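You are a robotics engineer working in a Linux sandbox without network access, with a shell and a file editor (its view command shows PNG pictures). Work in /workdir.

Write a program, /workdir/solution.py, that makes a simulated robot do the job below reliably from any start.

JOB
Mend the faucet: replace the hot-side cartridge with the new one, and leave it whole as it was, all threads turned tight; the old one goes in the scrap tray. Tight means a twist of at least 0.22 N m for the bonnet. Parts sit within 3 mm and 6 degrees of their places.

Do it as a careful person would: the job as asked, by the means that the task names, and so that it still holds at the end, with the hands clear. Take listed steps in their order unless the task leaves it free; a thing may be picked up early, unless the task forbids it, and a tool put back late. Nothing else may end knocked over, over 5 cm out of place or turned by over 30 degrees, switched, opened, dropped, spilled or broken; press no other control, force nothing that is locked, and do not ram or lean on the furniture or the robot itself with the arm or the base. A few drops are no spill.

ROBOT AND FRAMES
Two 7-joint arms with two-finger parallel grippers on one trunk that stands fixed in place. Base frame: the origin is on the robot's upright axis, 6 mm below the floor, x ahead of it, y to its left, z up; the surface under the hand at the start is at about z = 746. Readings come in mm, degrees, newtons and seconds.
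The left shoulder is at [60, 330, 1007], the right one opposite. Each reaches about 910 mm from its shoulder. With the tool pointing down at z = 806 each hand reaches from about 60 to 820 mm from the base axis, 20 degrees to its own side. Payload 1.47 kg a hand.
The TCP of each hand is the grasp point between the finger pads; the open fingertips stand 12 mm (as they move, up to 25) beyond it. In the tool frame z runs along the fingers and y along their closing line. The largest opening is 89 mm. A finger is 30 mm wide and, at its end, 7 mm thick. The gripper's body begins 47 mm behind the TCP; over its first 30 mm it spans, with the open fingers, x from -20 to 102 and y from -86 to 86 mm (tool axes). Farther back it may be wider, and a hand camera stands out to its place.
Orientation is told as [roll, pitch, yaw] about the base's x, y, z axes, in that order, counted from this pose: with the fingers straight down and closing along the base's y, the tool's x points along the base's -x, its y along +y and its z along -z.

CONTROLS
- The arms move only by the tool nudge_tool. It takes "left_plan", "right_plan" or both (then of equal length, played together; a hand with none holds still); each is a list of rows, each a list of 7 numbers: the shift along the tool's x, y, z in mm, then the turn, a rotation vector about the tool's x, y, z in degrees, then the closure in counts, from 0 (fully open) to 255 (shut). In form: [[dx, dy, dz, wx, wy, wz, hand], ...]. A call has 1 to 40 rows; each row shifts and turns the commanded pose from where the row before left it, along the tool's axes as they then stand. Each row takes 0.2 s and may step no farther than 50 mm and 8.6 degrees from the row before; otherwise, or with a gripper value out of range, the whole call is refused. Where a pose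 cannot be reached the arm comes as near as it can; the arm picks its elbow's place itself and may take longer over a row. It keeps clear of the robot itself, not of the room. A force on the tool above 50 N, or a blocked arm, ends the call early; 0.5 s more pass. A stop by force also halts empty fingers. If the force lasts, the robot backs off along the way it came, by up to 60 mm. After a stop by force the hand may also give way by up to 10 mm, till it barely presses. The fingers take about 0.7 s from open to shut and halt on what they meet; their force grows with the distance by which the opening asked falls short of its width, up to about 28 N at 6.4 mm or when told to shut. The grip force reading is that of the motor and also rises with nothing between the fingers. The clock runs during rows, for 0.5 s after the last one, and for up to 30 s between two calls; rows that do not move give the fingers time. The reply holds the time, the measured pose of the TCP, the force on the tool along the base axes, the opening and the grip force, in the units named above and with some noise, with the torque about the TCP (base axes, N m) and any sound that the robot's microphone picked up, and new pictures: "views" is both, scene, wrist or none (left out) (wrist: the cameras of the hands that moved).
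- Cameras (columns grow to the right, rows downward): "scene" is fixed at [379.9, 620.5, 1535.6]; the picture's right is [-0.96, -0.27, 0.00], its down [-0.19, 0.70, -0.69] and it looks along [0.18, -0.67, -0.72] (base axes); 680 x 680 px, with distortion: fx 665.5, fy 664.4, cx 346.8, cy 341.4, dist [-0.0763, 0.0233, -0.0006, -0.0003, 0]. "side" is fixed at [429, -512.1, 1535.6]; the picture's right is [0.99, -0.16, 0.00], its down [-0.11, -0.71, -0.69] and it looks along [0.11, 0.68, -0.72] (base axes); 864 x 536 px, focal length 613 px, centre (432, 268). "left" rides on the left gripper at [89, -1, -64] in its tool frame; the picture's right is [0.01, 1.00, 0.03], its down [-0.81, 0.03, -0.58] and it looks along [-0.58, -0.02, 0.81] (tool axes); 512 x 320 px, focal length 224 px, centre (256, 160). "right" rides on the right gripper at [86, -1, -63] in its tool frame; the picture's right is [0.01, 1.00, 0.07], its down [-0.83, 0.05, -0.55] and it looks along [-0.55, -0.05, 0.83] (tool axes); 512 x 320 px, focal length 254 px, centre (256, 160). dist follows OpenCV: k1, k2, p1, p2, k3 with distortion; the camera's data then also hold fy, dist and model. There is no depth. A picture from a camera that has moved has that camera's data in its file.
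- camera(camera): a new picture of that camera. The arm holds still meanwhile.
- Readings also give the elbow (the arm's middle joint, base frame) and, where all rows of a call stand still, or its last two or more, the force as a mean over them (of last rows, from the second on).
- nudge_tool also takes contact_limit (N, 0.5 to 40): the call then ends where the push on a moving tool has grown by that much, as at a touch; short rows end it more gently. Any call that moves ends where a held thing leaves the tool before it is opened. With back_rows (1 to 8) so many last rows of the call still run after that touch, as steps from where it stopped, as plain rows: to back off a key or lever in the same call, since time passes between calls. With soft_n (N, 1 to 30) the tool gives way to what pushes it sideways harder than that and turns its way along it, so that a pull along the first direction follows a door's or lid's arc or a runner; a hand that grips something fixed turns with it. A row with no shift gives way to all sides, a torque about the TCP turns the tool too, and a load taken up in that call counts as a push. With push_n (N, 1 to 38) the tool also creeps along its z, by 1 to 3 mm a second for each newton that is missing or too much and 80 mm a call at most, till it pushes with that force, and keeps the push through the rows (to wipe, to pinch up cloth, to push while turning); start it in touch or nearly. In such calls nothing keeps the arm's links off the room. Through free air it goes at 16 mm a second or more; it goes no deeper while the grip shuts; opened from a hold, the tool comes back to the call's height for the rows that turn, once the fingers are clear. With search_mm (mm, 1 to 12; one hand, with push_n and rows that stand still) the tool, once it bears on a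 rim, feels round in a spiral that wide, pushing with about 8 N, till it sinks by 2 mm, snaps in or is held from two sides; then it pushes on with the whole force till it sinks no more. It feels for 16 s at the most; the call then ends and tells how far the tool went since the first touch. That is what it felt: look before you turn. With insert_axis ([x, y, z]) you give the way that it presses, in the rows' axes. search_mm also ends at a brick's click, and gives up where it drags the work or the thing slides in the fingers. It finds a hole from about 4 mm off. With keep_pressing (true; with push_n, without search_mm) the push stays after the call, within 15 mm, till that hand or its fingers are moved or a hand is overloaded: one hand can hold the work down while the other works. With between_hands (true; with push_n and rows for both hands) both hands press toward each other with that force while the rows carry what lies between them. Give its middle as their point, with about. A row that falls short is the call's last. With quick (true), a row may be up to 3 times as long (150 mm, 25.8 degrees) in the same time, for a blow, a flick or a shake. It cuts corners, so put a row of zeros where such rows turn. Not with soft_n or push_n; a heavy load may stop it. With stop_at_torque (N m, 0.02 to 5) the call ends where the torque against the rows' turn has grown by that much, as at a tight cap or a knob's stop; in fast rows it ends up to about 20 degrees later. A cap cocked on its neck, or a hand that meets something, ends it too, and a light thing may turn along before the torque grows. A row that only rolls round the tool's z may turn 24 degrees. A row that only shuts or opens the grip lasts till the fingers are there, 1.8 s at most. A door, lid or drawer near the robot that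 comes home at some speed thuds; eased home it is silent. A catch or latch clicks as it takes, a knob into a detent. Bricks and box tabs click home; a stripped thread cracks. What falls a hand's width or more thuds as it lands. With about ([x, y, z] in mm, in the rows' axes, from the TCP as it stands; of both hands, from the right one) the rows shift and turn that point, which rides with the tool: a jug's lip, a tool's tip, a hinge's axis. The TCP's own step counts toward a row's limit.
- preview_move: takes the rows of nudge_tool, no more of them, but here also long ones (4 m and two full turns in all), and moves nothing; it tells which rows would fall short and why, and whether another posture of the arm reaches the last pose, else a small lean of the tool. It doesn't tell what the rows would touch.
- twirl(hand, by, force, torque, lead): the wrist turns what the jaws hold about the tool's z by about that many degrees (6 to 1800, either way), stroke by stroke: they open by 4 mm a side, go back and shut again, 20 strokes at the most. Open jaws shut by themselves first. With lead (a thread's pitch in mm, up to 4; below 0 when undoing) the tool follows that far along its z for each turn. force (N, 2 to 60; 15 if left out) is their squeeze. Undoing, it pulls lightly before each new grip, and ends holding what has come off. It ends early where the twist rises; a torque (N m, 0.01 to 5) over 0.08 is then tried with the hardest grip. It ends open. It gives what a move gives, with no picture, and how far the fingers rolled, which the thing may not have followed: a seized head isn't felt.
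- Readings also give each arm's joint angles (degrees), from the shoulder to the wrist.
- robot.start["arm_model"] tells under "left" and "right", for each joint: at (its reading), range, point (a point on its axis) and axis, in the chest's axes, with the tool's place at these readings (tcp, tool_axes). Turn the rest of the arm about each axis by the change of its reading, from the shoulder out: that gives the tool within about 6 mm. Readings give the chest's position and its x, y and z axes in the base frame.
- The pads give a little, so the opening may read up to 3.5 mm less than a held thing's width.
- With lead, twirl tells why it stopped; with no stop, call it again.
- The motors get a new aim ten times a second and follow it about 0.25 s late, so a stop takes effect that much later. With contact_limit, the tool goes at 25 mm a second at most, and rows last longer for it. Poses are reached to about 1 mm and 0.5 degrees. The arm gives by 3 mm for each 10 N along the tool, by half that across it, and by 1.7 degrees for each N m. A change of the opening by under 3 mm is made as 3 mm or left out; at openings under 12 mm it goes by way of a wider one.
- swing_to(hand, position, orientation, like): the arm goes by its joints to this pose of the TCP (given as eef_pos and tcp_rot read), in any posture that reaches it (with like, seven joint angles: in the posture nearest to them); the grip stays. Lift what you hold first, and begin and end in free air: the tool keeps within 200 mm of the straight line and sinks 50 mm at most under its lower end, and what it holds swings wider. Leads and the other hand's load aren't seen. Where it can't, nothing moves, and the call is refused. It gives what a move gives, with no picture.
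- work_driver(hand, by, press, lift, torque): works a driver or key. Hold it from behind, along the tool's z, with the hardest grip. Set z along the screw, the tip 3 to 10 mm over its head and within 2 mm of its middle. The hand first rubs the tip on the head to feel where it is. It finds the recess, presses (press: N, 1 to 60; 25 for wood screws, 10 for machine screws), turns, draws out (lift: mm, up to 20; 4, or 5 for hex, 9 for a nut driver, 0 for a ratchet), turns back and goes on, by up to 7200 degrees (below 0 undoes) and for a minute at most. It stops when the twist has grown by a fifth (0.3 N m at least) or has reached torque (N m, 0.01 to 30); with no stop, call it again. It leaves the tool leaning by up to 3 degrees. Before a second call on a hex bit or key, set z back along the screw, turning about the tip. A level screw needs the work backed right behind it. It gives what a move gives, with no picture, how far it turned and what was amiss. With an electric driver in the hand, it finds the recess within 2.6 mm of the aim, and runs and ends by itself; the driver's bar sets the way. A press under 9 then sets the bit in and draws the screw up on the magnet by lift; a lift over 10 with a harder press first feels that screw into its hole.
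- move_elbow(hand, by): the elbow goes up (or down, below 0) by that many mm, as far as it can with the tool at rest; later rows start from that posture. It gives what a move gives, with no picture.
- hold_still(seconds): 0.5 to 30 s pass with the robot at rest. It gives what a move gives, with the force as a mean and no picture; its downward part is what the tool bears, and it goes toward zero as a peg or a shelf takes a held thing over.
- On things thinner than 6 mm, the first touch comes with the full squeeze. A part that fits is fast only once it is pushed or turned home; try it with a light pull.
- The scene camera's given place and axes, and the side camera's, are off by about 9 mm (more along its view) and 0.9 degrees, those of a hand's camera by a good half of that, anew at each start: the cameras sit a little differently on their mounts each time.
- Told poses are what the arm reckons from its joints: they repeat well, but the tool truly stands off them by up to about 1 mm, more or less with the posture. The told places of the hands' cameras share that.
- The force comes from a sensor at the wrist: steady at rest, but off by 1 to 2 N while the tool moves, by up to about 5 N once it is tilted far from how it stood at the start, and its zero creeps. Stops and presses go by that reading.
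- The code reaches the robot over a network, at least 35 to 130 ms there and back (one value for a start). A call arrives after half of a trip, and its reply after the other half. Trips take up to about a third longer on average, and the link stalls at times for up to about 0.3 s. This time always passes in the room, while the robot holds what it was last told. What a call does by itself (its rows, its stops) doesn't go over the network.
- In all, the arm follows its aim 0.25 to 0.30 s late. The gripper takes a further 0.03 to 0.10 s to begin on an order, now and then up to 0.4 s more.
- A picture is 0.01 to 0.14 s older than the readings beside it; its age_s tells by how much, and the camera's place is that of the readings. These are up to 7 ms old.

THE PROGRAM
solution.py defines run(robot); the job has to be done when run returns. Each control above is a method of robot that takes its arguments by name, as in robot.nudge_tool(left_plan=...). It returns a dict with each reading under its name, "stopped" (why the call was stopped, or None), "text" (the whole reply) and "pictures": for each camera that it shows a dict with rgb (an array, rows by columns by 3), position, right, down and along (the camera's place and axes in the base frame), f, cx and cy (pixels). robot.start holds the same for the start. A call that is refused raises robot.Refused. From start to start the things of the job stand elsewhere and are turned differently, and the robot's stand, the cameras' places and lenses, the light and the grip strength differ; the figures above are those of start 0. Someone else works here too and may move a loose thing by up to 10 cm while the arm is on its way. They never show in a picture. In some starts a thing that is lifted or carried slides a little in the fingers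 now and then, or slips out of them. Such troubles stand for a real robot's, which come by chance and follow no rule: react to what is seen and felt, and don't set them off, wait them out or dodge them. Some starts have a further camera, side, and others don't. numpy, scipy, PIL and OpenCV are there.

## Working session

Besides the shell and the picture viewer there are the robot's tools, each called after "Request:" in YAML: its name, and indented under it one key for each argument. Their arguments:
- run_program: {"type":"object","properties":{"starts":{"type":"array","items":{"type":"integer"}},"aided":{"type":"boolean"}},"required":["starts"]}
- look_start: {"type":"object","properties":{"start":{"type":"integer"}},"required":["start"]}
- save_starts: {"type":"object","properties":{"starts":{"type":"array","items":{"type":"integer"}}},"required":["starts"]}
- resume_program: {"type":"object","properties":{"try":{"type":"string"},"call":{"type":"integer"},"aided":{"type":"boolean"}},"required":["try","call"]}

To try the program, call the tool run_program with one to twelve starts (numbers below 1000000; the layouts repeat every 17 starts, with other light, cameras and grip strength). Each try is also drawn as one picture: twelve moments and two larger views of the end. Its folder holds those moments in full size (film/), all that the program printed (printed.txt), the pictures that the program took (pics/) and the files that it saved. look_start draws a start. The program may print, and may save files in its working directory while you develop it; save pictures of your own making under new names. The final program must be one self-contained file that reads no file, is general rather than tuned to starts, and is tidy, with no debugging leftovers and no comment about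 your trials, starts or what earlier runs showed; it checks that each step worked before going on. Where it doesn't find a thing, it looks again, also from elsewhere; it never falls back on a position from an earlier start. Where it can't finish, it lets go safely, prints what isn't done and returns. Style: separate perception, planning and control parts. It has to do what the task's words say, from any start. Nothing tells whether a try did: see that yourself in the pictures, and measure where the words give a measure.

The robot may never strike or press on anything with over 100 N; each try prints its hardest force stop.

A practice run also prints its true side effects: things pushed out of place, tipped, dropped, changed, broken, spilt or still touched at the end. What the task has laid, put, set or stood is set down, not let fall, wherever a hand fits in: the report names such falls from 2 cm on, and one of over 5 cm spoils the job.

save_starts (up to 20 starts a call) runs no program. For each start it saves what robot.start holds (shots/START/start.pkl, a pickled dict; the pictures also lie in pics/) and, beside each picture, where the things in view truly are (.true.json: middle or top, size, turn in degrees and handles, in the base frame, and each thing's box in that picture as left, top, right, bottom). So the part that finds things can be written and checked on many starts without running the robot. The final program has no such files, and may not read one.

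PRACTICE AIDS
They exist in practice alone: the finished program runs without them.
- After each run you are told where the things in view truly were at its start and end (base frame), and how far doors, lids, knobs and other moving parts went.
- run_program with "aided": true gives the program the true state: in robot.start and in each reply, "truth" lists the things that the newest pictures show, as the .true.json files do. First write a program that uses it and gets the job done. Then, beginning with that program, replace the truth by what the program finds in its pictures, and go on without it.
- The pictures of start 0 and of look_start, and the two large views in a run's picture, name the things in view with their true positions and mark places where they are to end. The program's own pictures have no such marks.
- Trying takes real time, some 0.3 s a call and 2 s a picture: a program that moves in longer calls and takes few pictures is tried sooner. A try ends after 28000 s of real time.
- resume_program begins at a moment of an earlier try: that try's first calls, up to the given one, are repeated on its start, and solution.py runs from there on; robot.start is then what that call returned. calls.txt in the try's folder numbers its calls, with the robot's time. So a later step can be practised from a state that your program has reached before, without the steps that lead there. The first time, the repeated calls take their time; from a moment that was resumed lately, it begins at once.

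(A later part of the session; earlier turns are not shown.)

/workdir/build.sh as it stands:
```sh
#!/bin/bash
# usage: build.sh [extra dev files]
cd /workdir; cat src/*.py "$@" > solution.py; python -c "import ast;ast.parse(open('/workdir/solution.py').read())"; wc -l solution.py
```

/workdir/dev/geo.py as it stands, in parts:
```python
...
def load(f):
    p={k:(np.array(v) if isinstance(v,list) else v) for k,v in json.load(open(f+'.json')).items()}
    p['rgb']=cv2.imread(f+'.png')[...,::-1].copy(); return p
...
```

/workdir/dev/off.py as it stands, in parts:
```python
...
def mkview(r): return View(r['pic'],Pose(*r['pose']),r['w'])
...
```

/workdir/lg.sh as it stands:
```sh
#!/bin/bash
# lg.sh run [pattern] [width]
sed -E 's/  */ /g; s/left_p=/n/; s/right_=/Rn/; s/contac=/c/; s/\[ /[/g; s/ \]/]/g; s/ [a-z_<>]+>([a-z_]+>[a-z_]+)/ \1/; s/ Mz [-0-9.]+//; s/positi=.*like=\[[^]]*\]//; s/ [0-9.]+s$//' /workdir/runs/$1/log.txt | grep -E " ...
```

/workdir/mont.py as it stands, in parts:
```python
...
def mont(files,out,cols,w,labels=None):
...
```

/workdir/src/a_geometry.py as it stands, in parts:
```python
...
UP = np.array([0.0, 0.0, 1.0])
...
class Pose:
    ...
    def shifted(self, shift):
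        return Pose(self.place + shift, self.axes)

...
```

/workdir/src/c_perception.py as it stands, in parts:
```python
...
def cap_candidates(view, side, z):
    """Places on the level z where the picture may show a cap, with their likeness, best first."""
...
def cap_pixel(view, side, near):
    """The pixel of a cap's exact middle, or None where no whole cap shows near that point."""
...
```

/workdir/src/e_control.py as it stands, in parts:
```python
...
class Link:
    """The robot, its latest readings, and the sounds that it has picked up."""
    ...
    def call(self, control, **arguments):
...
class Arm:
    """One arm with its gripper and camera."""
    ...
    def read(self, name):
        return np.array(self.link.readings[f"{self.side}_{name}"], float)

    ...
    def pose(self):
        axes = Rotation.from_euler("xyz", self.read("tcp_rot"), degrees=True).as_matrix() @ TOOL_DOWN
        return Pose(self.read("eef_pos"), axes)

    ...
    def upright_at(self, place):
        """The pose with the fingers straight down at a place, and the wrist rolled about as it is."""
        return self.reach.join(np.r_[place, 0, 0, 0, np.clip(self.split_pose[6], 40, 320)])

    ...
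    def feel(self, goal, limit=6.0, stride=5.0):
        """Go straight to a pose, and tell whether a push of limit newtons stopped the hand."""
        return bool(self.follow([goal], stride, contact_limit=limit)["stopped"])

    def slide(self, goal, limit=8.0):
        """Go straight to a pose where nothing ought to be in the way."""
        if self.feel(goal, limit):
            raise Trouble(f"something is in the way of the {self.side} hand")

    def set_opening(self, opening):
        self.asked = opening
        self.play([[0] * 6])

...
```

Request:
run_program:
  starts: [9,14,0,10,6,1]
  aided: true

```text
start 9: the program ran to its end; ended at 791 s after 216 calls; force stops 0; side effects: none; picture: runs/023_start9/film.png
truly, at the start (base frame, mm): new cartridge middle [569.0, 512.0, 773.0], turned -171.0 degrees; bonnet middle [730.0, 306.0, 862.0], turned -94.0 degrees; hot cross handle middle [730.0, 306.0, 898.0], turned -94.0 degrees; bonnet middle [716.0, 103.0, 862.0], turned -94.0 degrees; cold cross handle middle [716.0, 103.0, 899.0], turned -94.0 degrees; scrap dish top [609.0, 183.0, 743.0], turned 96.0 degrees; dark slat middle [617.0, -463.0, 746.0], turned 176.0 degrees; dark slat middle [611.0, -418.0, 746.0], turned 176.0 degrees; dark slat middle [614.0, -373.0, 746.0], turned 176.0 degrees; slatted base middle [625.0, -621.0, 798.0], turned -94.0 degrees; dark slat middle [618.0, -327.0, 746.0], turned 176.0 degrees; acorn cap middle [730.0, -446.0, 749.0], turned 118.0 degrees; acorn cap middle [741.0, -385.0, 749.0], turned 134.0 degrees
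truly, at the end (base frame, mm): new cartridge middle [731.0, 306.0, 866.0], turned -152.0 degrees; bonnet middle [730.0, 306.0, 862.0], turned 23.0 degrees; hot cross handle middle [730.0, 306.0, 898.0], turned -4.0 degrees; bonnet middle [716.0, 103.0, 862.0], turned -94.0 degrees; cold cross handle middle [716.0, 103.0, 899.0], turned -94.0 degrees; hot-side cartridge middle [609.0, 184.0, 778.0], turned 63.0 degrees; scrap dish top [609.0, 183.0, 743.0], turned 96.0 degrees
TROUBLE the handle slipped out of the fingers | The faucet is mended, and the old cartridge is in the scrap tray. | END real 778 s cpu 155

start 14: the program ran to its end; ended at 541 s after 162 calls; force stops 0; side effects: none; picture: runs/023_start14/film.png
truly, at the start (base frame, mm): new cartridge middle [719.0, 166.0, 771.0], turned 98.0 degrees; bonnet middle [678.0, 72.0, 861.0], turned -93.0 degrees; hot cross handle middle [678.0, 72.0, 897.0], turned -93.0 degrees; bonnet middle [667.0, -132.0, 861.0], turned -93.0 degrees; cold cross handle middle [667.0, -132.0, 897.0], turned -93.0 degrees; scrap dish top [580.0, -253.0, 741.0], turned -95.0 degrees; scrap tray middle [580.0, -253.0, 748.0], turned -95.0 degrees
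truly, at the end (base frame, mm): new cartridge middle [678.0, 72.0, 865.0], turned -140.0 degrees; bonnet middle [678.0, 72.0, 861.0], turned 138.0 degrees; hot cross handle middle [678.0, 72.0, 897.0], turned -93.0 degrees; bonnet middle [667.0, -132.0, 861.0], turned -93.0 degrees; cold cross handle middle [667.0, -132.0, 897.0], turned -93.0 degrees; hot-side cartridge middle [581.0, -256.0, 775.0], turned -73.0 degrees; scrap dish top [580.0, -253.0, 741.0], turned -95.0 degrees
The faucet is mended, and the old cartridge is in the scrap tray. | END real 506 s cpu 52

start 0: the program ran to its end; ended at 230 s after 66 calls; force stops 0; side effects: tap bonnet hot is still touched; picture: runs/023_start0/film.png
truly, at the start (base frame, mm): new cartridge middle [479.0, 150.0, 782.0], turned 15.0 degrees; bonnet middle [634.0, 226.0, 876.0], turned -137.0 degrees; hot cross handle middle [634.0, 226.0, 912.0], turned -87.0 degrees; bonnet middle [646.0, 14.0, 874.0], turned -87.0 degrees; cold cross handle middle [646.0, 14.0, 912.0], turned -87.0 degrees; scrap dish top [540.0, -120.0, 750.0], turned -70.0 degrees; scrap tray middle [540.0, -120.0, 758.0], turned -70.0 degrees
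truly, at the end (base frame, mm): new cartridge middle [479.0, 150.0, 782.0], turned 15.0 degrees; bonnet middle [320.0, 470.0, 1103.0], turned -103.0 degrees; hot cross handle middle [480.0, 261.0, 761.0], turned -39.0 degrees; bonnet middle [646.0, 14.0, 874.0], turned -87.0 degrees; cold cross handle middle [646.0, 14.0, 912.0], turned -87.0 degrees; hot-side cartridge middle [633.0, 226.0, 880.0], turned -87.0 degrees; scrap dish top [540.0, -120.0, 750.0], turned -70.0 degrees
TROUBLE there is no room for the bonnet | TROUBLE there is no room for the bonnet | TROUBLE there is no room for the bonnet | TROUBLE there is no room for the bonnet | TROUBLE there is no room for the bonnet | Stopped, because there is no room for the bonnet. Not done: unscrew the bonnet; put the old cartridge in the tray; seat the new cartridge; screw the bonnet tight; press the handle on. | TROUBLE there is no room for the bonnet | END real 243 s cpu 46

start 10: the program ran to its end; ended at 598 s after 190 calls; force stops 0; side effects: none; picture: runs/023_start10/film.png
truly, at the start (base frame, mm): new cartridge middle [572.0, -143.0, 776.0], turned -44.0 degrees; bonnet middle [688.0, 71.0, 868.0], turned -124.0 degrees; hot cross handle middle [688.0, 71.0, 904.0], turned -84.0 degrees; bonnet middle [710.0, -136.0, 867.0], turned -84.0 degrees; cold cross handle middle [710.0, -136.0, 904.0], turned -84.0 degrees; scrap dish top [610.0, -285.0, 745.0], turned -100.0 degrees; scrap tray middle [610.0, -285.0, 752.0], turned -100.0 degrees
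truly, at the end (base frame, mm): new cartridge middle [688.0, 71.0, 871.0], turned 15.0 degrees; bonnet middle [688.0, 71.0, 867.0], turned 56.0 degrees; hot cross handle middle [688.0, 71.0, 904.0], turned -83.0 degrees; bonnet middle [710.0, -136.0, 867.0], turned -84.0 degrees; cold cross handle middle [710.0, -136.0, 904.0], turned -84.0 degrees; hot-side cartridge middle [613.0, -286.0, 780.0], turned -31.0 degrees; scrap dish top [610.0, -285.0, 745.0], turned -100.0 degrees
TROUBLE the fingers missed the old cartridge | TROUBLE the fingers missed the old cartridge | The faucet is mended, and the old cartridge is in the scrap tray. | END real 549 s cpu 55

start 6: the program ran to its end; ended at 427 s after 139 calls; force stops 0; side effects: none; picture: runs/023_start6/film.png
truly, at the start (base frame, mm): new cartridge middle [613.0, 298.0, 776.0], turned 53.0 degrees; bonnet middle [677.0, 47.0, 871.0], turned 77.0 degrees; hot cross handle middle [677.0, 47.0, 908.0], turned -96.0 degrees; bonnet middle [654.0, -165.0, 870.0], turned -96.0 degrees; cold cross handle middle [654.0, -165.0, 908.0], turned -96.0 degrees; scrap dish top [528.0, -118.0, 745.0], turned -105.0 degrees; dark slat middle [495.0, -726.0, 748.0], turned 176.0 degrees; dark slat middle [527.0, -677.0, 748.0], turned 174.0 degrees; dark slat middle [532.0, -631.0, 748.0], turned 174.0 degrees; dark slat middle [537.0, -586.0, 748.0], turned 174.0 degrees; slatted base middle [534.0, -880.0, 799.0], turned -96.0 degrees; acorn cap middle [648.0, -713.0, 751.0], turned 115.0 degrees; acorn cap middle [629.0, -555.0, 751.0], turned 39.0 degrees; dark slat middle [587.0, -496.0, 748.0], turned -153.0 degrees; acorn cap middle [716.0, -662.0, 751.0], turned 96.0 degrees
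truly, at the end (base frame, mm): new cartridge middle [590.0, 117.0, 752.0], turned 13.0 degrees; bonnet middle [465.0, 161.0, 759.0], turned 161.0 degrees; hot cross handle middle [537.0, 84.0, 755.0], turned -119.0 degrees; bonnet middle [654.0, -165.0, 870.0], turned -96.0 degrees; cold cross handle middle [654.0, -165.0, 908.0], turned -96.0 degrees; hot-side cartridge middle [530.0, -119.0, 780.0], turned -50.0 degrees; scrap dish top [528.0, -118.0, 745.0], turned -105.0 degrees; dark slat middle [537.0, -586.0, 748.0], turned 174.0 degrees; dark slat middle [532.0, -631.0, 748.0], turned 174.0 degrees; dark slat middle [587.0, -496.0, 748.0], turned -153.0 degrees
TROUBLE the new cartridge does not go onto its seat | TROUBLE the new cartridge slipped out of the fingers | TROUBLE no hand can get at the new cartridge | TROUBLE no hand can get at the new cartridge | TROUBLE no hand can get at the new cartridge | TROUBLE no hand can get at the new cartridge | Stopped, because no hand can get at the new cartridge. Not done: seat the new cartridge; screw the bonnet tight; press the handle on. | END real 434 s cpu 59

start 1: the program ran to its end; ended at 246 s after 122 calls; force stops 0; side effects: none; picture: runs/023_start1/film.png
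truly, at the start (base frame, mm): new cartridge middle [431.0, 109.0, 786.0], turned 169.0 degrees; bonnet middle [694.0, 169.0, 883.0], turned 53.0 degrees; hot cross handle middle [694.0, 169.0, 921.0], turned -94.0 degrees; bonnet middle [680.0, -51.0, 882.0], turned -94.0 degrees; cold cross handle middle [680.0, -51.0, 921.0], turned -94.0 degrees; scrap dish top [582.0, -165.0, 753.0], turned -79.0 degrees
truly, at the end (base frame, mm): new cartridge middle [431.0, 109.0, 786.0], turned 169.0 degrees; bonnet middle [694.0, 169.0, 883.0], turned 53.0 degrees; hot cross handle middle [694.0, 169.0, 921.0], turned -94.0 degrees; bonnet middle [680.0, -51.0, 882.0], turned -94.0 degrees; cold cross handle middle [680.0, -51.0, 921.0], turned -94.0 degrees; scrap dish top [582.0, -165.0, 753.0], turned -79.0 degrees; dark slat middle [570.0, -515.0, 756.0], turned 177.0 degrees; dark slat middle [579.0, -472.0, 756.0], turned 176.0 degrees; dark slat middle [573.0, -564.0, 756.0], turned 176.0 degrees
TROUBLE the handles' caps cannot be made out | TROUBLE the handles' caps cannot be made out | TROUBLE the handles' caps cannot be made out | TROUBLE the handles' caps cannot be made out | TROUBLE the handles' caps cannot be made out | Stopped, because the handles' caps cannot be made out. Not done: find the faucet; find the new cartridge; find the scrap tray; pull the handle off; unscrew the bonnet; put the old cartridge in the tray; seat the new cartridge; screw the bonnet tight; press the handle on. | END real 181 s cpu 7
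```

```bash
cd /workdir && ./lg.sh 023_start0 '\*|STEP|TROUBLE' 220 | head -40; echo; ./lg.sh 023_start1 '.' 200 | head -32; cat dev/off.py mont.py; ls runs/023_start1/pics | head -20
```

```text
STEP find the faucet
 * find_caps [646.5 240. 916. 639.7 13. 916.]
 * find_leaflet [154.3 -1.9 0.] 1 bench 723.0 scale 1.135
 * adjust n=[0, 1, 0, 0, 1, 0, 1, 0, 1] [633.6 225.5 926.3 646.2 16.3 926.3] mount [0.6 -3.9 -0.6] [0.3 -0.2 -0.2] rms 0.07
 * adjust n=[0, 1, 0, 0, 1, 0, 1, 0, 1, 0, 0, 0, 0] [633.3 226.5 926.1 646.5 15.2 926.2] mount [0.5 -3.3 -3.2] [0.4 -0.2 -0.4] rms 0.08
 * adjust n=[0, 1, 0, 0, 1, 0, 1, 0, 1, 0, 0, 0, 0] [633.3 226.5 926.4 646.5 15.2 926.4] mount [0.5 -3.1 -3.4] [0.4 -0.2 -0.4] rms 0.08
 * find_leaflet [156.6 -15.5 0.] 2 bench 746.4 scale 1.059
 * bare_spots 793
 * fit_on_axis handle [633.2 226.5 912.] tilt0 yaw3 s0.50 d[-0.1 -0. 0.]
STEP find the new cartridge
 * find_resting new cartridge [479.2 150.6 781.9] tilt0 yaw-0 s0.57 b0.96 | [639.2 -449.1 757.8] tilt90 yaw-15 s0.36 b0.67 | [645. 744.1 757.8] tilt90 yaw171 s0.26 b0.71
 * find_resting new cartridge [479.2 150.2 781.8] tilt0 yaw-0 s0.56 b0.86 | [453.7 136.2 757.8] tilt90 yaw-150 s0.10 b0.61
STEP find the scrap tray
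 * find_resting scrap tray [539.6 -118.8 768.4] tilt0 yaw111 s0.68 b0.15 | [567. -441.1 768.4] tilt0 yaw1 s0.11 b0.61 | [717.2 704.3 768.4] tilt0 yaw136 s-0.00 b0.59
 * find_resting scrap tray [538.3 -119.1 768.5] tilt0 yaw110 s0.72 b0.07
STEP pull the handle off
 * plan_carry held[-0. 0. 22.1] lean0 goal[479.9 260.9 746.4] tilt0
 * refine [633.3 226.3 912.] tilt0 yaw4 s0.49 d[0. -0.2 0.]
 * fit_in_hand [479. 260.7 805.7] tilt0 yaw51 s0.51 d[-0. -0. 0.]
STEP unscrew the bonnet
 * plan_carry held[0. 0. 24.6] lean0 goal[479.9 360.9 746.4] tilt0
 * fit_in_hand [633.6 226.8 885.2] tilt1 yaw-160 s0.39 d[-0. -0. 2.5]
 * refine [632.9 227.2 885.2] tilt1 yaw-160 s0.45 d[-0.7 0.4 -0.]
TROUBLE there is no room for the bonnet
TROUBLE there is no room for the bonnet
TROUBLE there is no room for the bonnet
TROUBLE there is no room for the bonnet
TROUBLE there is no room for the bonnet
TROUBLE there is no room for the bonnet

 T ('new c', [431, 109, 786], 169, 0) ('hot c', [694, 169, 921], -94, 0) ('cold ', [680, -51, 921], -94, 0) ('scrap', [582, -165, 753], -79, None)
 T ('bonne', [694, 169, 883], 53, 0)
STEP find the faucet
#1 t3 rest_arms>sweep n13 [320.8 469.9 1106.9] [0.1 0.3 68.2] F [-0.2 -0.4 0.] w 88.8 j-26,-120
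#2 t5 rest_arms>unwind  [321. 470. 1106.9] [0.1 0.2 68.1] F [0.1 -0.2 0.2] w 88.8 j-5,-136
#3 t8 rest_arms>sweep Rn11 [319.9 -470.3 1106.8] [0. 0. -68.2] F [-0.4 0. 0.3] w 88.8 j-32,-113
#4 t10 rest_arms>unwind  [320. -470.2 1106.2] [0. 0. -68.2] F [-0.6 -0.1 -0.4] w 88.8 j-5,-136
#5 t13 travel>sweep n15 [591.2 49.4 1089.1] [0.1 0.3 10.5] F [0.5 0. 0.3] w 88.8 j19,-136
#6 pic left
#7 t19 travel>sweep n24 [614.3 59.9 1066.3] [0.2 30.2 -180.] F [-0.1 -0.1 -0.3] w 88.8 j0,41
#8 pic left
 * find_caps [696.3 176.1 916. 697.7 -57.3 916.]
 * find_leaflet [102.1 16.4 0.] -2 bench 717.6 scale 1.167
#9 t23 travel>sweep n15 [682.7 143.2 1033.7] [-0.1 -20. -80.] F [0.1 -0.1 -0.5] w 88.8 j-7,104
#10 pic left
#11 t28 travel>sweep n20 [679. 73.7 1059.5] [-0.1 24.8 140.3] F [-0.4 0.1 -0.2] w 88.8 j11,-20
#12 pic left
#13 t32 travel>sweep n15 [631.9 5.4 1033.9] [-0.1 -20.1 39.7] F [0. 0. 0.5] w 88.8 j18,-96
#14 pic left
#15 t34 travel>sweep n5 [617.2 30.7 1033.8] [-0.2 -19.9 20.3] F [0. 0.2 0.] w 88.8 j23,-114
#16 pic left
#17 t40 travel>sweep n25 [675.7 51.6 1058.7] [0.1 25.2 -160.1] F [-0.2 -0.2 0.1] w 88.8 j-2,55
#18 pic left
#19 t44 travel>sweep n15 [654.2 133. 1034.1] [0.1 -19.8 -59.9] F [0. 0.2 -0.2] w 88.8 j-9,125
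#20 pic left
#21 t48 travel>sweep n17 [673.8 59.3 1058.7] [0.3 24.7 -179.9] F [-0.3 0.2 0.] w 88.8 j1,32
#22 pic left
#23 t49 travel>sweep n4 [674.8 67.4 1059.4] [-0.3 25.1 159.9] F [-0.4 -0.1 0.] w 88.8 j7,6
#24 pic left
TROUBLE the handles' caps cannot be made out
STEP find the faucet
#25 t54 rest_arms>sweep n17 [320.2 470.3 1106.4] [0. 0.1 -148.5] F [0. 0.1 -0.1] w 88.8 j-11,11
import sys,glob,pickle,time; sys.path[:0]=['/workdir','/workdir/dev']
import mont,tr
for f in sorted(glob.glob('/workdir/src/*.py')): exec(compile(open(f).read(),f,'exec'))
np.set_printoptions(suppress=True,precision=2,linewidth=200)
def mkview(r): return View(r['pic'],Pose(*r['pose']),r['w'])
def overlay(v,ms,S=2,box=None,mask=None):
    im=v.rgb[...,::-1].copy()
    if mask is not None: im[mask<.5]=im[mask<.5]//2+np.uint8([90,0,0])
    im=cv2.resize(im,None,fx=S,fy=S,interpolation=cv2.INTER_CUBIC)
    for i,m in enumerate(ms):
        for q in (v.contour(m.shape,m.pose)[1]+.5)*S-.5:
            if abs(q).max()<1e4: cv2.circle(im,tuple((q*16).astype(int)),12,(0,255,0) if i==0 else (255,0,255),-1,cv2.LINE_AA,4)
    if box:
        u=np.clip(v.project(ms[0].middle),0,v.size)*S; u=u.astype(int); w=box*S
        im=cv2.copyMakeBorder(im,w,w,w,w,0)[u[1]:u[1]+2*w,u[0]:u[0]+2*w]
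    return im
import sys,cv2,numpy as np
def mont(files,out,cols,w,labels=None):
    ims=[]
    for i,f in enumerate(files):
        im=cv2.imread(f) if isinstance(f,str) else f
        im=cv2.resize(im,(w,int(im.shape[0]*w/im.shape[1])),interpolation=cv2.INTER_AREA if w<im.shape[1] else cv2.INTER_CUBIC)
        lab=labels[i] if labels else (f[-28:] if isinstance(f,str) else str(i))
        cv2.putText(im,str(lab),(3,14),0,0.45,(0,0,0),3);cv2.putText(im,str(lab),(3,14),0,0.45,(255,255,255),1)
        ims.append(im)
    h=max(i.shape[0] for i in ims)
    rows=(len(ims)+cols-1)//cols
    M=np.zeros((rows*h,cols*w,3),np.uint8)
    for i,im in enumerate(ims):
        r,c=divmod(i,cols);M[r*h:r*h+im.shape[0],c*w:c*w+w]=im
    cv2.imwrite(out,M)
if __name__=='__main__':
    mont(sys.argv[4:],sys.argv[1],int(sys.argv[2]),int(sys.argv[3]))
000_left.json
000_left.png
000_right.json
000_right.png
000_scene.json
000_scene.png
000_side.json
000_side.png
008_left.json
008_left.png
011_left.json
011_left.png
013_left.json
013_left.png
016_left.json
016_left.png
018_left.json
018_left.png
021_left.json
021_left.png
```

```bash
cd /workdir && cat > dev/t_c1.py <<'E'
exec(open('/workdir/dev/off.py').read())
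R=pickle.load(open('runs/023_start1/rec.pkl','rb'))
caps=np.array([[696.3,176.1,916],[697.7,-57.3,916]])
ims=[]
for r in R[2:10]:
    v=mkview(r)
    out=[]
    for side in (0,1):
        c=cap_candidates(v,side,916.)
        out.append(([(s[:2].round(0).tolist(),round(float(l),2)) for s,l in c],cap_pixel(v,side,caps[side])))
    print(r['n'],out)
    ims.append(v.rgb[...,::-1].copy())
mont.mont(ims,'my/m.png',3,512)
E
python dev/t_c1.py
```

```text
10 [([([700.0, 149.0], 0.4)], array([295.66,  97.16])), ([], None)]
12 [([], None), ([], None)]
14 [([], None), ([([705.0, -45.0], 0.6)], array([153.01, 117.56]))]
16 [([], None), ([([710.0, -55.0], 0.47)], array([132.09, 146.  ]))]
18 [([([691.0, 175.0], 0.36)], array([143.15, 131.6 ])), ([], None)]
20 [([([711.0, 153.0], 0.51)], array([352.35, 118.74])), ([], None)]
22 [([([691.0, 176.0], 0.37)], array([134.34, 172.58])), ([], None)]
24 [([([691.0, 177.0], 0.41)], array([142.85, 215.27])), ([], None)]
```

View /workdir/my/m.png

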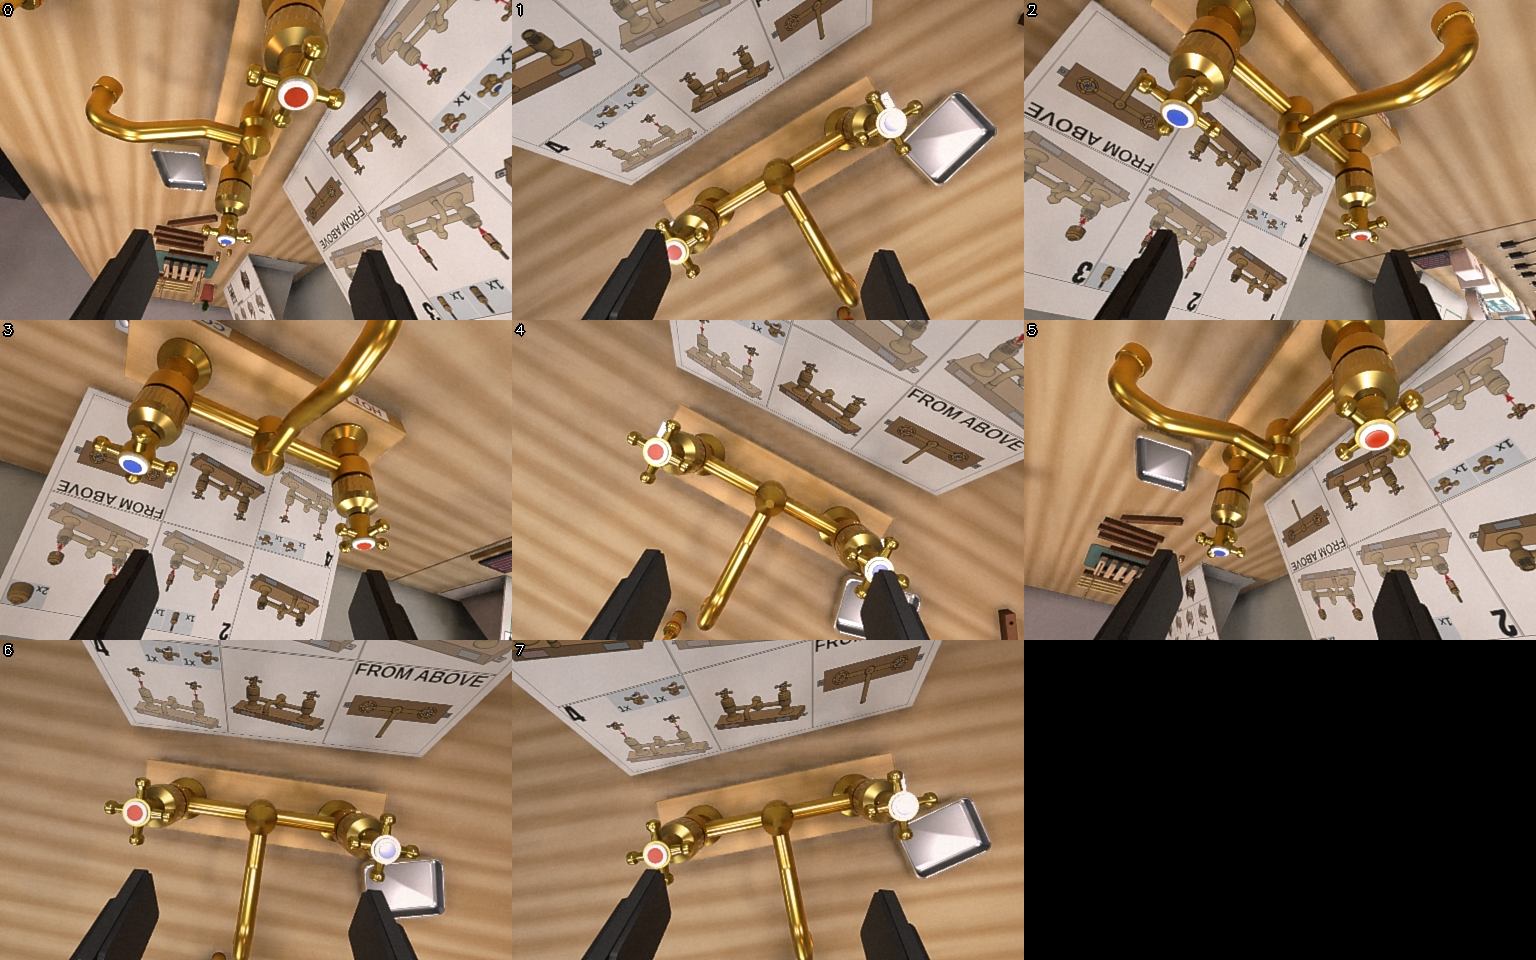

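```bash
cd /workdir && ./lg.sh 023_start6 'adjust|leafl' 220; ./lg.sh 023_start6 '.' 190 | sed -n '/STEP seat the new/,$p' | head -75
```

```text
 * find_leaflet [108.1 45.3 0.] -11 bench 729.2 scale 1.099
 * adjust n=[0, 0, 1, 0, 1, 0, 0, 1] [677.6 51.7 922. 652.4 -169.9 922.] mount [-1.2 2.3 0.3] [-0.5 -0.5 0.1] rms 0.11
 * adjust n=[0, 0, 1, 0, 1, 0, 0, 1, 0, 0, 0, 0] [676.5 46.4 922.7 653.4 -165.7 922.6] mount [-2.5 3.8 10.] [-0.5 -0.2 0.] rms 0.14
 * adjust n=[0, 0, 1, 0, 1, 0, 0, 1, 0, 0, 0, 0] [676.5 46.4 922.2 653.6 -165.6 922.1] mount [-2.4 3.5 10.4] [-0.5 -0.2 -0.] rms 0.14
 * find_leaflet [99.5 41.5 0.] -11 bench 740.8 scale 1.066
STEP seat the new cartridge
 * plan_carry held[-0. 0. 66.3] lean0 goal[676.5 46.4 838.6] tilt0
#86 t292 travel>set_opening n1 [505.8 -128.6 915.1] [0.3 24.8 -160.1] F [0.3 -0.1 0.3] w 34.8 j-24,79
#87 t298 travel>sweep n24 [612.1 299.1 858.6] [-0.2 0. 165.2] F [0.2 0. 0.] w 34.8 j-29,-21
#88 pic left
 * refine [612.9 297.7 776.5] tilt0 yaw-0 s0.60 d[-0.1 0.1 -0.]
 * refine [612.9 297.7 776.5] tilt0 yaw-0 s0.60 d[-0.1 0.1 -0.]
 * confirm new cartridge True [612.9 297.7 776.5] tilt0 yaw-0 s0.60
#89 t301 slide>feel n12 c5 [612.4 297.1 807.5] [-0.2 0. 165.1] F [0.2 0.1 0.1] w 34.8 j-28,-24
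#90 t302 grip>set_opening n1 [612.4 297.2 807.4] [-0.2 0. 165.1] F [0.3 0.3 0.2] w 8.4 j-28,-24
#91 pic left
 * refine [612.4 297.9 776.6] tilt0 yaw-0 s0.35 d[-0.6 0.3 0.]
#92 t305 slide>feel n11 c12 [612.3 297.6 857.2] [-0.2 0. 165.1] F [0.3 0. -1.] w 8.4 j-29,-22
 T ('new c', [613, 298, 826], 53, 0)
#93 t308 travel>sweep n11 [676.5 45.2 955.5] [0.1 -0.1 164.9] F [0.2 0. -1.1] w 8.4 j-22,3
 T ('new c', [677, 46, 925], 53, 0)
#94 pic left
 * fit_in_hand [676.4 45.8 924.2] tilt0 yaw-0 s0.38 d[-0. -0. -0.5]
#95 t309 insert>feel n5 c4 [677. 46.1 936.8] [-0.4 0.2 165.] F [0.3 0.1 -0.5] w 8.4 j-22,3
 T ('new c', [677, 47, 906], 53, 1)
#96 t312 insert>feel n19 c4 [676.5 45.8 926.6] [-0.4 0.2 164.9] F [0.3 0.2 0.4] w 8.4 j-22,2 TOUCH 8 (
 T ('new c', [677, 46, 896], 53, 1)
#97 t329 insert>search n10 push_n=15 search=3 [676. 46.2 919.1] [0.4 0.5 164.8] F [-1.5 -2.5 7.6] w 7.9 j-20,2 the left tool went since the first touch: [-0.2, 0.4, -7.5]
 T ('new c', [677, 46, 889], 59, 1)
#98 t331 slide>feel n9 c40 [676.1 49.3 948.6] [-0.2 0.1 165.2] F [0.1 0. -0.9] w 7.9 j-20,3
 T ('new c', [677, 50, 918], 60, 3)
#99 t332 travel>sweep n2 [675.9 46.5 955.7] [-0.2 0.1 165.2] F [0.4 -0.2 -0.7] w 7.9 j-20,4
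 T ('new c', [677, 47, 925], 60, 3)
#100 pic left
 * fit_in_hand [675.9 47.2 919.] tilt0 yaw0 s0.44 d[-0. 0. -5.4]
#101 t334 insert>feel n4 c4 [676.6 44.9 941.1] [-0.2 0.1 165.2] F [0.2 0.2 -0.9] w 7.9 j-20,4
 T ('new c', [678, 45, 911], 60, 3)
#102 t336 insert>feel n19 c4 [676.3 45.4 928.] [-0.3 -0.1 164.7] F [-0.6 0.3 -0.2] w 7.9 j-19,3 TOUCH 10 
 T ('new c', [677, 46, 898], 59, 3)
#103 t340 insert>search n10 push_n=15 search=3 [675.5 45.7 920.6] [-0.1 0.2 164.6] F [-0.2 0.4 0.3] w 7.9 j-19,3 the left tool went since the first touch: [-0.9, 0.4, -7.9] stopped in row 10
 T ('new c', [676, 46, 890], 59, 2)
#104 t342 slide>feel n10 c40 [675.3 45.2 960.3] [-0.2 0.1 164.7] F [-0.1 -0.1 -1.2] w 7.9 j-19,4
 T ('new c', [676, 46, 930], 59, 2)
#105 t343 travel>sweep n2 [676.8 45.6 961.8] [-0.2 0.2 165.1] F [0.1 0.2 -0.6] w 7.9 j-19,4
 T ('new c', [678, 46, 932], 59, 2)
#106 pic left
 * fit_in_hand [676.9 46.3 925.4] tilt0 yaw-0 s0.39 d[-0. -0. 0.3]
#107 t345 insert>feel n6 c4 [676.5 46.5 940.4] [-0.2 0.1 165.2] F [0.2 0. -1.] w 7.9 j-19,4
 T ('new c', [677, 47, 910], 59, 2)
#108 t348 insert>feel n18 c4 [675.9 45.4 925.1] [-0.4 -0.3 165.2] F [1. -0.2 -1.8] w 7.9 j-18,4 TOUCH 10 
 T ('new c', [676, 46, 895], 59, 2)
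#109 t361 insert>search n10 push_n=15 search=3 [675.2 47.7 919.6] [0.6 0.2 164.6] F [0.9 -0.3 -0.1] w 7.9 j-17,3 the left tool went since the first touch: [-0.6, 2.3, -5.5] stopped in row 10
 T ('new c', [676, 48, 890], 60, 3)
#110 t363 slide>feel n10 c40 [675.1 48.8 961.1] [0.6 0.3 164.6] F [0.4 0. -0.9] w 7.9 j-17,3
 T ('new c', [676, 49, 931], 60, 4)
TROUBLE the new cartridge does not go onto its seat
#111 t364 recover>feel n3 c40 [675.2 48.8 967.2] [0.6 0.3 164.6] F [0.2 0. -1.3] w 7.9 j-17,4
 T ('new c', [676, 49, 937], 60, 4)
#112 t369 travel>sweep n20 [563.9 200.5 863.2] [-0.1 0.1 60.] F [0. 0. -1.] w 7.9 j-4,-107
 T ('new c', [564, 200, 833], -45, 3)
#113 pic left
 * fit_in_hand [564.5 200.4 830.2] tilt0 yaw-105 s0.48 d[-0. 0. 3.4]
#114 t372 set_down>feel n9 c4 [564.9 199.6 823.3] [-0.1 0.2 60.] F [0.1 0.2 -0.9] w 7.9 j-7,-108
 T ('new c', [565, 199, 793], -45, 3)
#115 t375 set_down>feel n19 c3.5 [565. 199.9 806.5] [0.2 -0.4 60.] F [0.5 0.2 -0.1] w 7.9 j-7,-107 TOUCH 15 
 T ('new c', [565, 200, 777], -45, 3)
#116 t376 release>set_opening n1 [564.9 199.9 806.5] [0.2 -0.4 60.] F [0.3 0.2 0.] w 35.2 j-7,-107
 T ('new c', [564, 199, 776], -45, 0)
#117 t379 slide>feel n12 c8.0 [565. 199.4 856.2] [0.2 -0.5 60.] F [0. -0.1 -0.1] w 35.2 j-7,-107
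STEP seat the new cartridge
 * plan_carry held[0. 0. 66.3] lean0 goal[676.5 46.4 838.6] tilt0
#118 t382 travel>sweep n7 [565.5 200.7 856.7] [0.1 0.3 75.] F [0.2 0. -0.2] w 35.2 j-8,-93
#119 pic left
 * refine [564. 198.7 776.6] tilt0 yaw-105 s0.64 d[0.1 -0. -0.]
 * refine [564. 198.7 776.6] tilt0 yaw-105 s0.64 d[0.1 -0. -0.]
 * confirm new cartridge True [564. 198.7 776.6] tilt0 yaw-105 s0.64
#120 t385 slide>feel n11 c5 [564. 198.9 806.6] [0. -0.2 74.9] F [0.2 0. 0.2] w 35.2 j-7,-93
#121 t387 grip>set_opening n1 [564. 198.9 806.6] [0. -0.2 74.9] F [0.1 0. 0.4] w 8.4 j-7,-93
#122 pic left
 * refine [563.9 199. 776.6] tilt0 yaw-105 s0.42 d[0. 0.3 0.]
```

```bash
cd /workdir && ./lg.sh 023_start10 'adjust|leafl' 220 | tail -2; ./lg.sh 023_start10 '.' 190 | sed -n '/STEP put the old/,/STEP seat/p' | head -40
```

```text
 * find_leaflet [100. 47.1 0.] 10 bench 740.7 scale 1.040
 * adjust n=[1, 1, 1, 1, 1, 1, 1, 1] [687.3 70.6 917.6 710.2 -135.5 917.7] mount [-1.1 1.3 1.2] [0. 0.2 0.] rms 0.13
STEP put the old cartridge in the tray
 * plan_carry held[-34.6 0. 55.4] lean32 goal[610.8 -285.6 744.6] tilt0
#89 t295 travel>set_opening n1 [459.9 127.2 848.9] [0.1 0. 119.8] F [-0.3 -0.4 -0.2] w 34.3 j4,-33
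#90 t299 travel>sweep n16 [687.3 71.7 952.3] [-0.2 32. 90.2] F [-1. -0.8 0.3] w 34.3 j8,-87
#91 t302 slide>feel n12 c5 [686.8 70.5 901.] [-0.1 32. 89.8] F [-1. -0.8 0.] w 34.3 j9,-91
#92 t303 grip>set_opening n1 [686.7 70.5 901.3] [-0.1 32. 89.8] F [-2.1 -0.8 0.6] w 22.4 j9,-91
#93 t304 release>set_opening n1 [686.7 70.5 901.3] [-0.1 32. 89.8] F [-1.1 -0.9 0.] w 34.3 j9,-91
TROUBLE the fingers missed the old cartridge
#94 t307 recover>feel n14 c40 [686.8 70.2 962.8] [-0.1 32. 89.8] F [-0.9 -0.8 -0.1] w 34.3 j6,-87
STEP put the old cartridge in the tray
 * plan_carry held[-34.6 0. 55.4] lean32 goal[610.8 -285.6 744.6] tilt0
#95 t309 travel>sweep n2 [687.6 71.1 951.1] [-0.1 32. 89.8] F [-0.7 -0.8 0.] w 34.3 j7,-88
#96 t312 slide>feel n11 c5 [687.2 70.5 901.2] [0.3 31.9 90.3] F [-0.7 -0.8 -0.1] w 34.3 j7,-91
#97 t313 grip>set_opening n1 [687.2 70.5 901.5] [0.3 31.9 90.3] F [-1.2 -0.8 0.1] w 22.4 j7,-91
#98 t314 release>set_opening n1 [687.1 70.5 901.4] [0.3 31.9 90.3] F [-0.8 -0.9 0.1] w 34.1 j7,-91
TROUBLE the fingers missed the old cartridge
#99 t318 recover>feel n14 c40 [687.8 70. 963.1] [0.3 31.9 90.3] F [-0.9 -0.9 0.] w 34.1 j7,-86
STEP put the old cartridge in the tray
 * plan_carry held[-34.6 0. 55.4] lean32 goal[610.8 -285.6 744.6] tilt0
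#100 t320 travel>sweep n2 [686.6 71.6 950.8] [-0.1 32. 90.1] F [-1. -0.8 0.] w 34.1 j7,-88
#101 t322 slide>feel n11 c5 [688.3 70. 902.1] [0. 32. 89.6] F [-0.8 -0.9 -0.2] w 34.1 j8,-91
#102 t323 grip>set_opening n1 [687.7 69.6 902.9] [-0.1 32. 89.6] F [-2.7 -1.5 0.9] w 8.1 j8,-91
#103 pic left
 T ('hot-s', [688, 71, 871], -82, 0)
 * refine [687.2 70.1 870.9] tilt0 yaw0 s0.00 d[-0.1 -0.5 -0.]
#104 t327 slide>feel n12 c40 [688.1 70.2 952.8] [-0.1 32. 89.6] F [-0.8 -0.8 -0.9] w 8.1 j8,-87
 T ('hot-s', [689, 72, 921], -81, 2)
#105 t332 travel>sweep n21 [598.5 -273.8 858.1] [0.1 31.7 140.] F [-0.5 -0.8 -0.5] w 8.1 j-12,7
 T ('hot-s', [599, -273, 827], -30, 2)
#106 pic left
 * fit_in_hand [597.6 -273.8 826.6] tilt0 yaw50 s0.00 d[-0. 0. 0.5]
 * refine [610.2 -286.3 762.5] tilt0 yaw80 s0.77 d[-0. -0. -0.]
 * refine [610.2 -286.3 762.5] tilt0 yaw80 s0.76 d[-0. -0. -0.]
 * confirm scrap tray True [610.2 -286.3 762.5] tilt0 yaw80 s0.77
#107 t335 set_down>feel n9 c4 [612.1 -285.9 825.6] [-0.1 32. 139.4] F [-0.8 -0.5 -0.8] w 8.1 j-11,7
 T ('hot-s', [613, -285, 794], -31, 2)
#108 t338 set_down>feel n19 c3.5 [611.5 -286. 811.3] [-0.2 32.1 139.4] F [-0.4 -0.7 0.6] w 8.1 j-11,7 TOUCH 13 
 T ('hot-s', [612, -285, 780], -31, 2)
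#109 t339 release>set_opening n1 [611.5 -286. 811.2] [-0.2 32. 139.4] F [-0.6 -0.6 0.2] w 34.1 j-11,7
 T ('hot-s', [613, -286, 780], -31, 0)
```

```bash
cd /workdir && grep -E "^#(97|103|109) " runs/023_start6/log.txt | cut -c100-520; ./lg.sh 023_start6 '.' 200 | sed -n '/^#123/,$p' | head -40; for r in runs/01[2-9]* runs/02*; do [ -f $r/log.txt ] && echo $r && ./lg.sh $(basename $r) 'insert>(search|feel n(1[0-9]|2[0-9]))' 260 | grep -E ' w [789]\.' | sed -E 's/push_n=15 search=3//; s/the left tool went since the first touch//; s/ j-?[0-9]+,-?[0-9]+//'; done
```

```text
-1.5 -2.5  7.6] Mz 0.06 w 7.9 j-20,2 the left tool went since the first touch: [-0.2, 0.4, -7.5]
[-0.2  0.4  0.3] Mz -0.02 w 7.9 j-19,3 the left tool went since the first touch: [-0.9, 0.4, -7.9] stopped in row 10 (left hand): it sank and bears again, or is held from two sides; the commanded pose is now the measured one
[ 0.9 -0.3 -0.1] Mz 0.01 w 7.9 j-17,3 the left tool went since the first touch: [-0.6, 2.3, -5.5] stopped in row 10 (left hand): it sank and bears again, or is held from two sides; the commanded pose is now the measured one
#123 t389 slide>feel n11 c12 [563.9 199. 857.6] [0. -0.2 74.9] F [0.3 0. -1.] w 8.4 j-7,-92
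 T ('new c', [564, 199, 827], -45, 0)
#124 t392 travel>sweep n27 [603.4 146.4 934.8] [0.1 0. 131.3] F [0.3 0.1 0.1] w 0.0 j-14,-33 heard: thud stopped in row 11 (left hand): the held thing left the tool; the commanded pose is now the meas
 T ('new c', [574, 112, 753], -169, 89) ('hot c', [537, 84, 755], -119, 0)
TROUBLE the new cartridge slipped out of the fingers
#125 t393 release>set_opening n1 [603.3 146.1 935.] [0.1 0.1 131.2] F [0.3 0. -0.2] w 34.8 j-14,-34
 T ('new c', [590, 117, 752], 13, 90)
#126 t396 recover>feel n8 c40 [603.1 146.6 967.4] [0.1 0.1 131.2] F [0. -0.3 -0.1] w 34.8 j-14,-33
#127 t398 travel>sweep n8 [589.6 65.1 948.] [0.1 0. 79.9] F [0.3 0.1 0.] w 34.8 j-3,-74
#128 t399 travel>set_opening n1 [589.5 65.3 948.] [0.1 0.1 79.9] F [0.4 0.1 0.] w 88.8 j-3,-74
#129 pic left
#130 t404 travel>sweep n21 [643.9 218. 948.] [-0.1 0.1 -119.8] F [0.2 -0.3 -0.2] w 88.8 j-31,62
#131 pic left
 * find_resting new cartridge [589.9 116.3 752.3] tilt90 yaw-77 s0.48 b1.07 | [581.7 150. 752.3] tilt90 yaw104 s0.36 b1.17 | [579.4 -72.6 756.4] tilt90 yaw177 s0.25 b0.48
#132 t409 travel>sweep n7 [604.9 128. 858.5] [-0.1 0. -140.] F [0.6 -0.2 0.] w 88.8 j-25,50
#133 pic left
#134 t414 travel>sweep n21 [593.3 97.7 859.1] [-0.1 0. 99.9] F [0.1 0. 0.] w 88.8 j-6,-58
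#135 pic left
 * find_resting new cartridge [590.1 116.2 752.2] tilt90 yaw-77 s0.51 b1.37 | [582.2 149.7 752.2] tilt90 yaw103 s0.36 b1.32
STEP seat the new cartridge
 * plan_carry None
 * plan_carry None
 * plan_carry None
 * plan_carry None
 * plan_carry None
 * plan_carry None
TROUBLE no hand can get at the new cartridge
#136 t420 recover>feel n20 c40 [592.5 97.9 948.5] [-0.1 0. 100.] F [0.3 0. -0.1] w 88.8 j-6,-58
STEP seat the new cartridge
 * plan_carry None
 * plan_carry None
 * plan_carry None
 * plan_carry None
 * plan_carry None
 * plan_carry None
TROUBLE no hand can get at the new cartridge
#137 t422 recover>feel n5 c40 [592.4 97.9 967.7] [-0.1 0. 100.] F [0.2 -0.3 -0.1] w 88.8 j-6,-58
STEP seat the new cartridge
 * plan_carry None
 * plan_carry None
runs/012_start3
#108 t337 insert>feel n17 c4 [634.5 160. 900.1] [0.1 0.1 -165.] F [-0.2 0.2 0.5] w 7.9 TOUCH 13 
runs/013_start10
runs/013_start12
runs/013_start14
runs/013_start16
runs/013_start2
runs/013_start9
runs/014_start12
runs/018_start12
runs/021_start12
#115 t441 insert>feel n18 c4 [670.1 150. 915.9] [-0.5 -0.1 69.6] F [0.4 0.5 0.3] w 8.1 TOUCH 7 (
#116 t446 insert>search n10  [671.5 149.7 894.9] [-0.4 -0.2 69.7] F [0.6 0.5 0.7] w 8.1 : [1.1, -0.3, -20.2] stopped in row 10 (left hand): it sank and bears again, or is held from two sides; the
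runs/022_start14
#97 t296 insert>feel n18 c4 [677.9 74.4 917.5] [-0.3 0.1 -69.6] F [0.1 -0.4 -0.3] w 7.9 TOUCH 12 
#98 t300 insert>search n10  [678.5 74.7 897.2] [-0.6 -0.1 -69.2] F [0.6 -0.4 1.] w 7.9 : [0.5, 0.3, -20.0] stopped in row 10 (left hand): it sank and bears again, or is held from two sides; the
runs/022_start16
#314 t737 insert>feel n19 c4 [661.1 184.7 920.8] [-0.1 -0.3 -179.8] F [0.3 0. -0.4] w 8.4 TOUCH 8 (
#315 t741 insert>search n10  [661.4 184.4 899.] [0. -0.6 179.9] F [0. 0.2 0.6] w 8.4 : [0.2, -0.1, -20.9] stopped in row 10 (left hand): it sank and bears again, or is held from two sides; the co
runs/022_start2
#149 t415 insert>feel n17 c4 [657.6 93.1 899.4] [0.2 0.2 -150.1] F [0. -0.2 0.7] w 7.7 TOUCH 7 (
#150 t420 insert>search n10  [657.8 93.1 880.5] [0.3 0.2 -150.1] F [0.8 -1. 0.6] w 7.7 : [0.4, -0.2, -18.8] stopped in row 10 (left hand): it sank and bears again, or is held from two sides; the c
runs/022_start9
runs/023_start0
runs/023_start1
runs/023_start10
#128 t386 insert>feel n18 c4 [687.5 70.3 922.9] [0.3 -0.1 149.9] F [-0.3 -0.7 0.6] w 8.1 TOUCH 7 (
#129 t390 insert>search n10  [687.5 69.8 902.5] [-0.1 -0.6 149.7] F [-0.8 -0.5 1.1] w 8.1 : [-0.2, -0.7, -20.2] stopped in row 10 (left hand): it sank and bears again, or is held from two sides; 
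runs/023_start14
#100 t333 insert>feel n18 c4 [678.7 72.7 916.7] [-0.5 -0.2 150.] F [0.2 -0.8 -0.2] w 7.9 TOUCH 12 
#101 t339 insert>search n10  [678.4 72.5 896.1] [-0.4 0. 150.5] F [0.8 -0.3 0.2] w 7.9 : [-0.1, -0.2, -20.6] stopped in row 10 (left hand): it sank and bears again, or is held from two sides; the 
runs/023_start6
#96 t312 insert>feel n19 c4 [676.5 45.8 926.6] [-0.4 0.2 164.9] F [0.3 0.2 0.4] w 8.4 TOUCH 8 (
#97 t329 insert>search n10  [676. 46.2 919.1] [0.4 0.5 164.8] F [-1.5 -2.5 7.6] w 7.9 : [-0.2, 0.4, -7.5]
#102 t336 insert>feel n19 c4 [676.3 45.4 928.] [-0.3 -0.1 164.7] F [-0.6 0.3 -0.2] w 7.9 TOUCH 10 
#103 t340 insert>search n10  [675.5 45.7 920.6] [-0.1 0.2 164.6] F [-0.2 0.4 0.3] w 7.9 : [-0.9, 0.4, -7.9] stopped in row 10 (left hand): it sank and bears again, or is held from two sides; the 
#108 t348 insert>feel n18 c4 [675.9 45.4 925.1] [-0.4 -0.3 165.2] F [1. -0.2 -1.8] w 7.9 TOUCH 10 
#109 t361 insert>search n10  [675.2 47.7 919.6] [0.6 0.2 164.6] F [0.9 -0.3 -0.1] w 7.9 : [-0.6, 2.3, -5.5] stopped in row 10 (left hand): it sank and bears again, or is held from two sides; the 
runs/023_start9
#109 t408 insert>feel n18 c4 [731.5 305.4 917.] [-0.3 -0.1 -174.6] F [-0.1 0.4 -0.1] w 8.0 TOUCH 12 
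#110 t414 insert>search n10  [732.3 305.2 896.6] [-0.1 -0.3 -174.6] F [0.3 0.3 0.] w 8.0 : [0.8, -0.4, -20.3] stopped in row 10 (left hand): it sank and bears again, or is held from two sides; the
```

```bash
cd /workdir && sed -n '94,112p' runs/023_start6/calls.txt | cut -c1-150; cat > dev/x_rel.py <<'E'
def run(robot):
    link = Link(robot); arm = Arm(link, 'left')
    def t(r): print([(x['centre'], x['yaw'], x['tilt']) for x in r.get('truth', []) if x['name'] == 'new cartridge'], r['left_eef_pos'], r['left_force'])
    t(robot.camera(camera='left'))
    arm.set_opening(30)
    t(robot.camera(camera='left'))
    robot.hold_still(seconds=2)
    t(robot.camera(camera='left'))
E
./build.sh dev/x_rel.py
```

```text
94 307.8 s camera
95 309.4 s nudge_tool
96 311.6 s nudge_tool
97 328.8 s nudge_tool
98 331.2 s nudge_tool
99 332.2 s nudge_tool
100 332.2 s camera
101 333.6 s nudge_tool
102 336.1 s nudge_tool
103 339.6 s nudge_tool
104 342.2 s nudge_tool
105 343.2 s nudge_tool
106 343.2 s camera
107 345.1 s nudge_tool
108 347.6 s nudge_tool
109 360.6 s nudge_tool
110 363.2 s nudge_tool
111 364.4 s nudge_tool
112 369.2 s nudge_tool
1707 solution.py
```

Request:
resume_program:
  try: "023_start6"
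  call: 97
  aided: true

```text
start 6: the program crashed; ended at 329 s after 1 calls; force stops 0; side effects: tap hot is still touched; picture: runs/024_start6/film.png
truly, at the start (base frame, mm): new cartridge middle [613.0, 298.0, 776.0], turned 53.0 degrees; bonnet middle [677.0, 47.0, 871.0], turned 77.0 degrees; hot cross handle middle [677.0, 47.0, 908.0], turned -96.0 degrees; bonnet middle [654.0, -165.0, 870.0], turned -96.0 degrees; cold cross handle middle [654.0, -165.0, 908.0], turned -96.0 degrees; scrap dish top [528.0, -118.0, 745.0], turned -105.0 degrees; dark slat middle [495.0, -726.0, 748.0], turned 176.0 degrees; dark slat middle [527.0, -677.0, 748.0], turned 174.0 degrees; dark slat middle [532.0, -631.0, 748.0], turned 174.0 degrees; dark slat middle [537.0, -586.0, 748.0], turned 174.0 degrees; slatted base middle [534.0, -880.0, 799.0], turned -96.0 degrees; acorn cap middle [648.0, -713.0, 751.0], turned 115.0 degrees; acorn cap middle [629.0, -555.0, 751.0], turned 39.0 degrees; dark slat middle [587.0, -496.0, 748.0], turned -153.0 degrees; acorn cap middle [716.0, -662.0, 751.0], turned 96.0 degrees
truly, at the end (base frame, mm): new cartridge middle [677.0, 46.0, 889.0], turned 59.0 degrees; bonnet middle [465.0, 161.0, 759.0], turned 161.0 degrees; hot cross handle middle [546.0, 101.0, 755.0], turned -59.0 degrees; bonnet middle [654.0, -165.0, 870.0], turned -96.0 degrees; cold cross handle middle [654.0, -165.0, 908.0], turned -96.0 degrees; hot-side cartridge middle [530.0, -119.0, 780.0], turned -50.0 degrees; scrap dish top [528.0, -118.0, 745.0], turned -105.0 degrees; faucet leaflet middle [867.0, -38.0, 879.0], turned -101.0 degrees; scrap tray middle [528.0, -118.0, 751.0], turned -105.0 degrees; dark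 slat middle [537.0, -586.0, 748.0], turned 174.0 degrees; dark slat middle [532.0, -631.0, 748.0], turned 174.0 degrees; dark slat middle [587.0, -496.0, 748.0], turned -153.0 degrees
Traceback (most recent call last):
  File "solution.py", line 1703, in run
    t(robot.camera(camera='left'))
    ~^^^^^^^^^^^^^^^^^^^^^^^^^^^^^
  File "solution.py", line 1702, in t
    def t(r): print([(x['centre'], x['yaw'], x['tilt']) for x in r.get('truth', []) if x['name'] == 'new cartridge'], r['left_eef_pos'], r['left_force'])
                                                                                                                      ~^^^^^^^^^^^^^^^^
KeyError: 'left_eef_pos'
```

```bash
cd /workdir && cat > dev/x_rel.py <<'E'
np.set_printoptions(suppress=True, precision=1, linewidth=220)
def run(robot):
    link = Link(robot); arm = Arm(link, 'left')
    def t(tag):
        r = link.call('hold_still', seconds=0.5)
        print(tag, [(x['centre'], x['yaw'], x['tilt']) for x in r.get('truth', []) if x['name'] == 'new cartridge'], r['left_eef_pos'], r['left_force'], r['left_gripper_width'])
    t('held')
    arm.set_opening(30)
    t('open')
    arm.slide(arm.pose.shifted(UP*60))
    t('up')
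    ax = arm.upright_at(arm.pose.place).axes
    arm.set_opening(0)
    for f in (3, 10, 20, 30, 38):
        arm.feel(Pose(np.array([676.5, 46.4, 925]), ax), f, stride=1.5); t(f)
        arm.feel(arm.pose.shifted(UP*5), 40)
E
./build.sh dev/x_rel.py
```

```text
1715 solution.py
```

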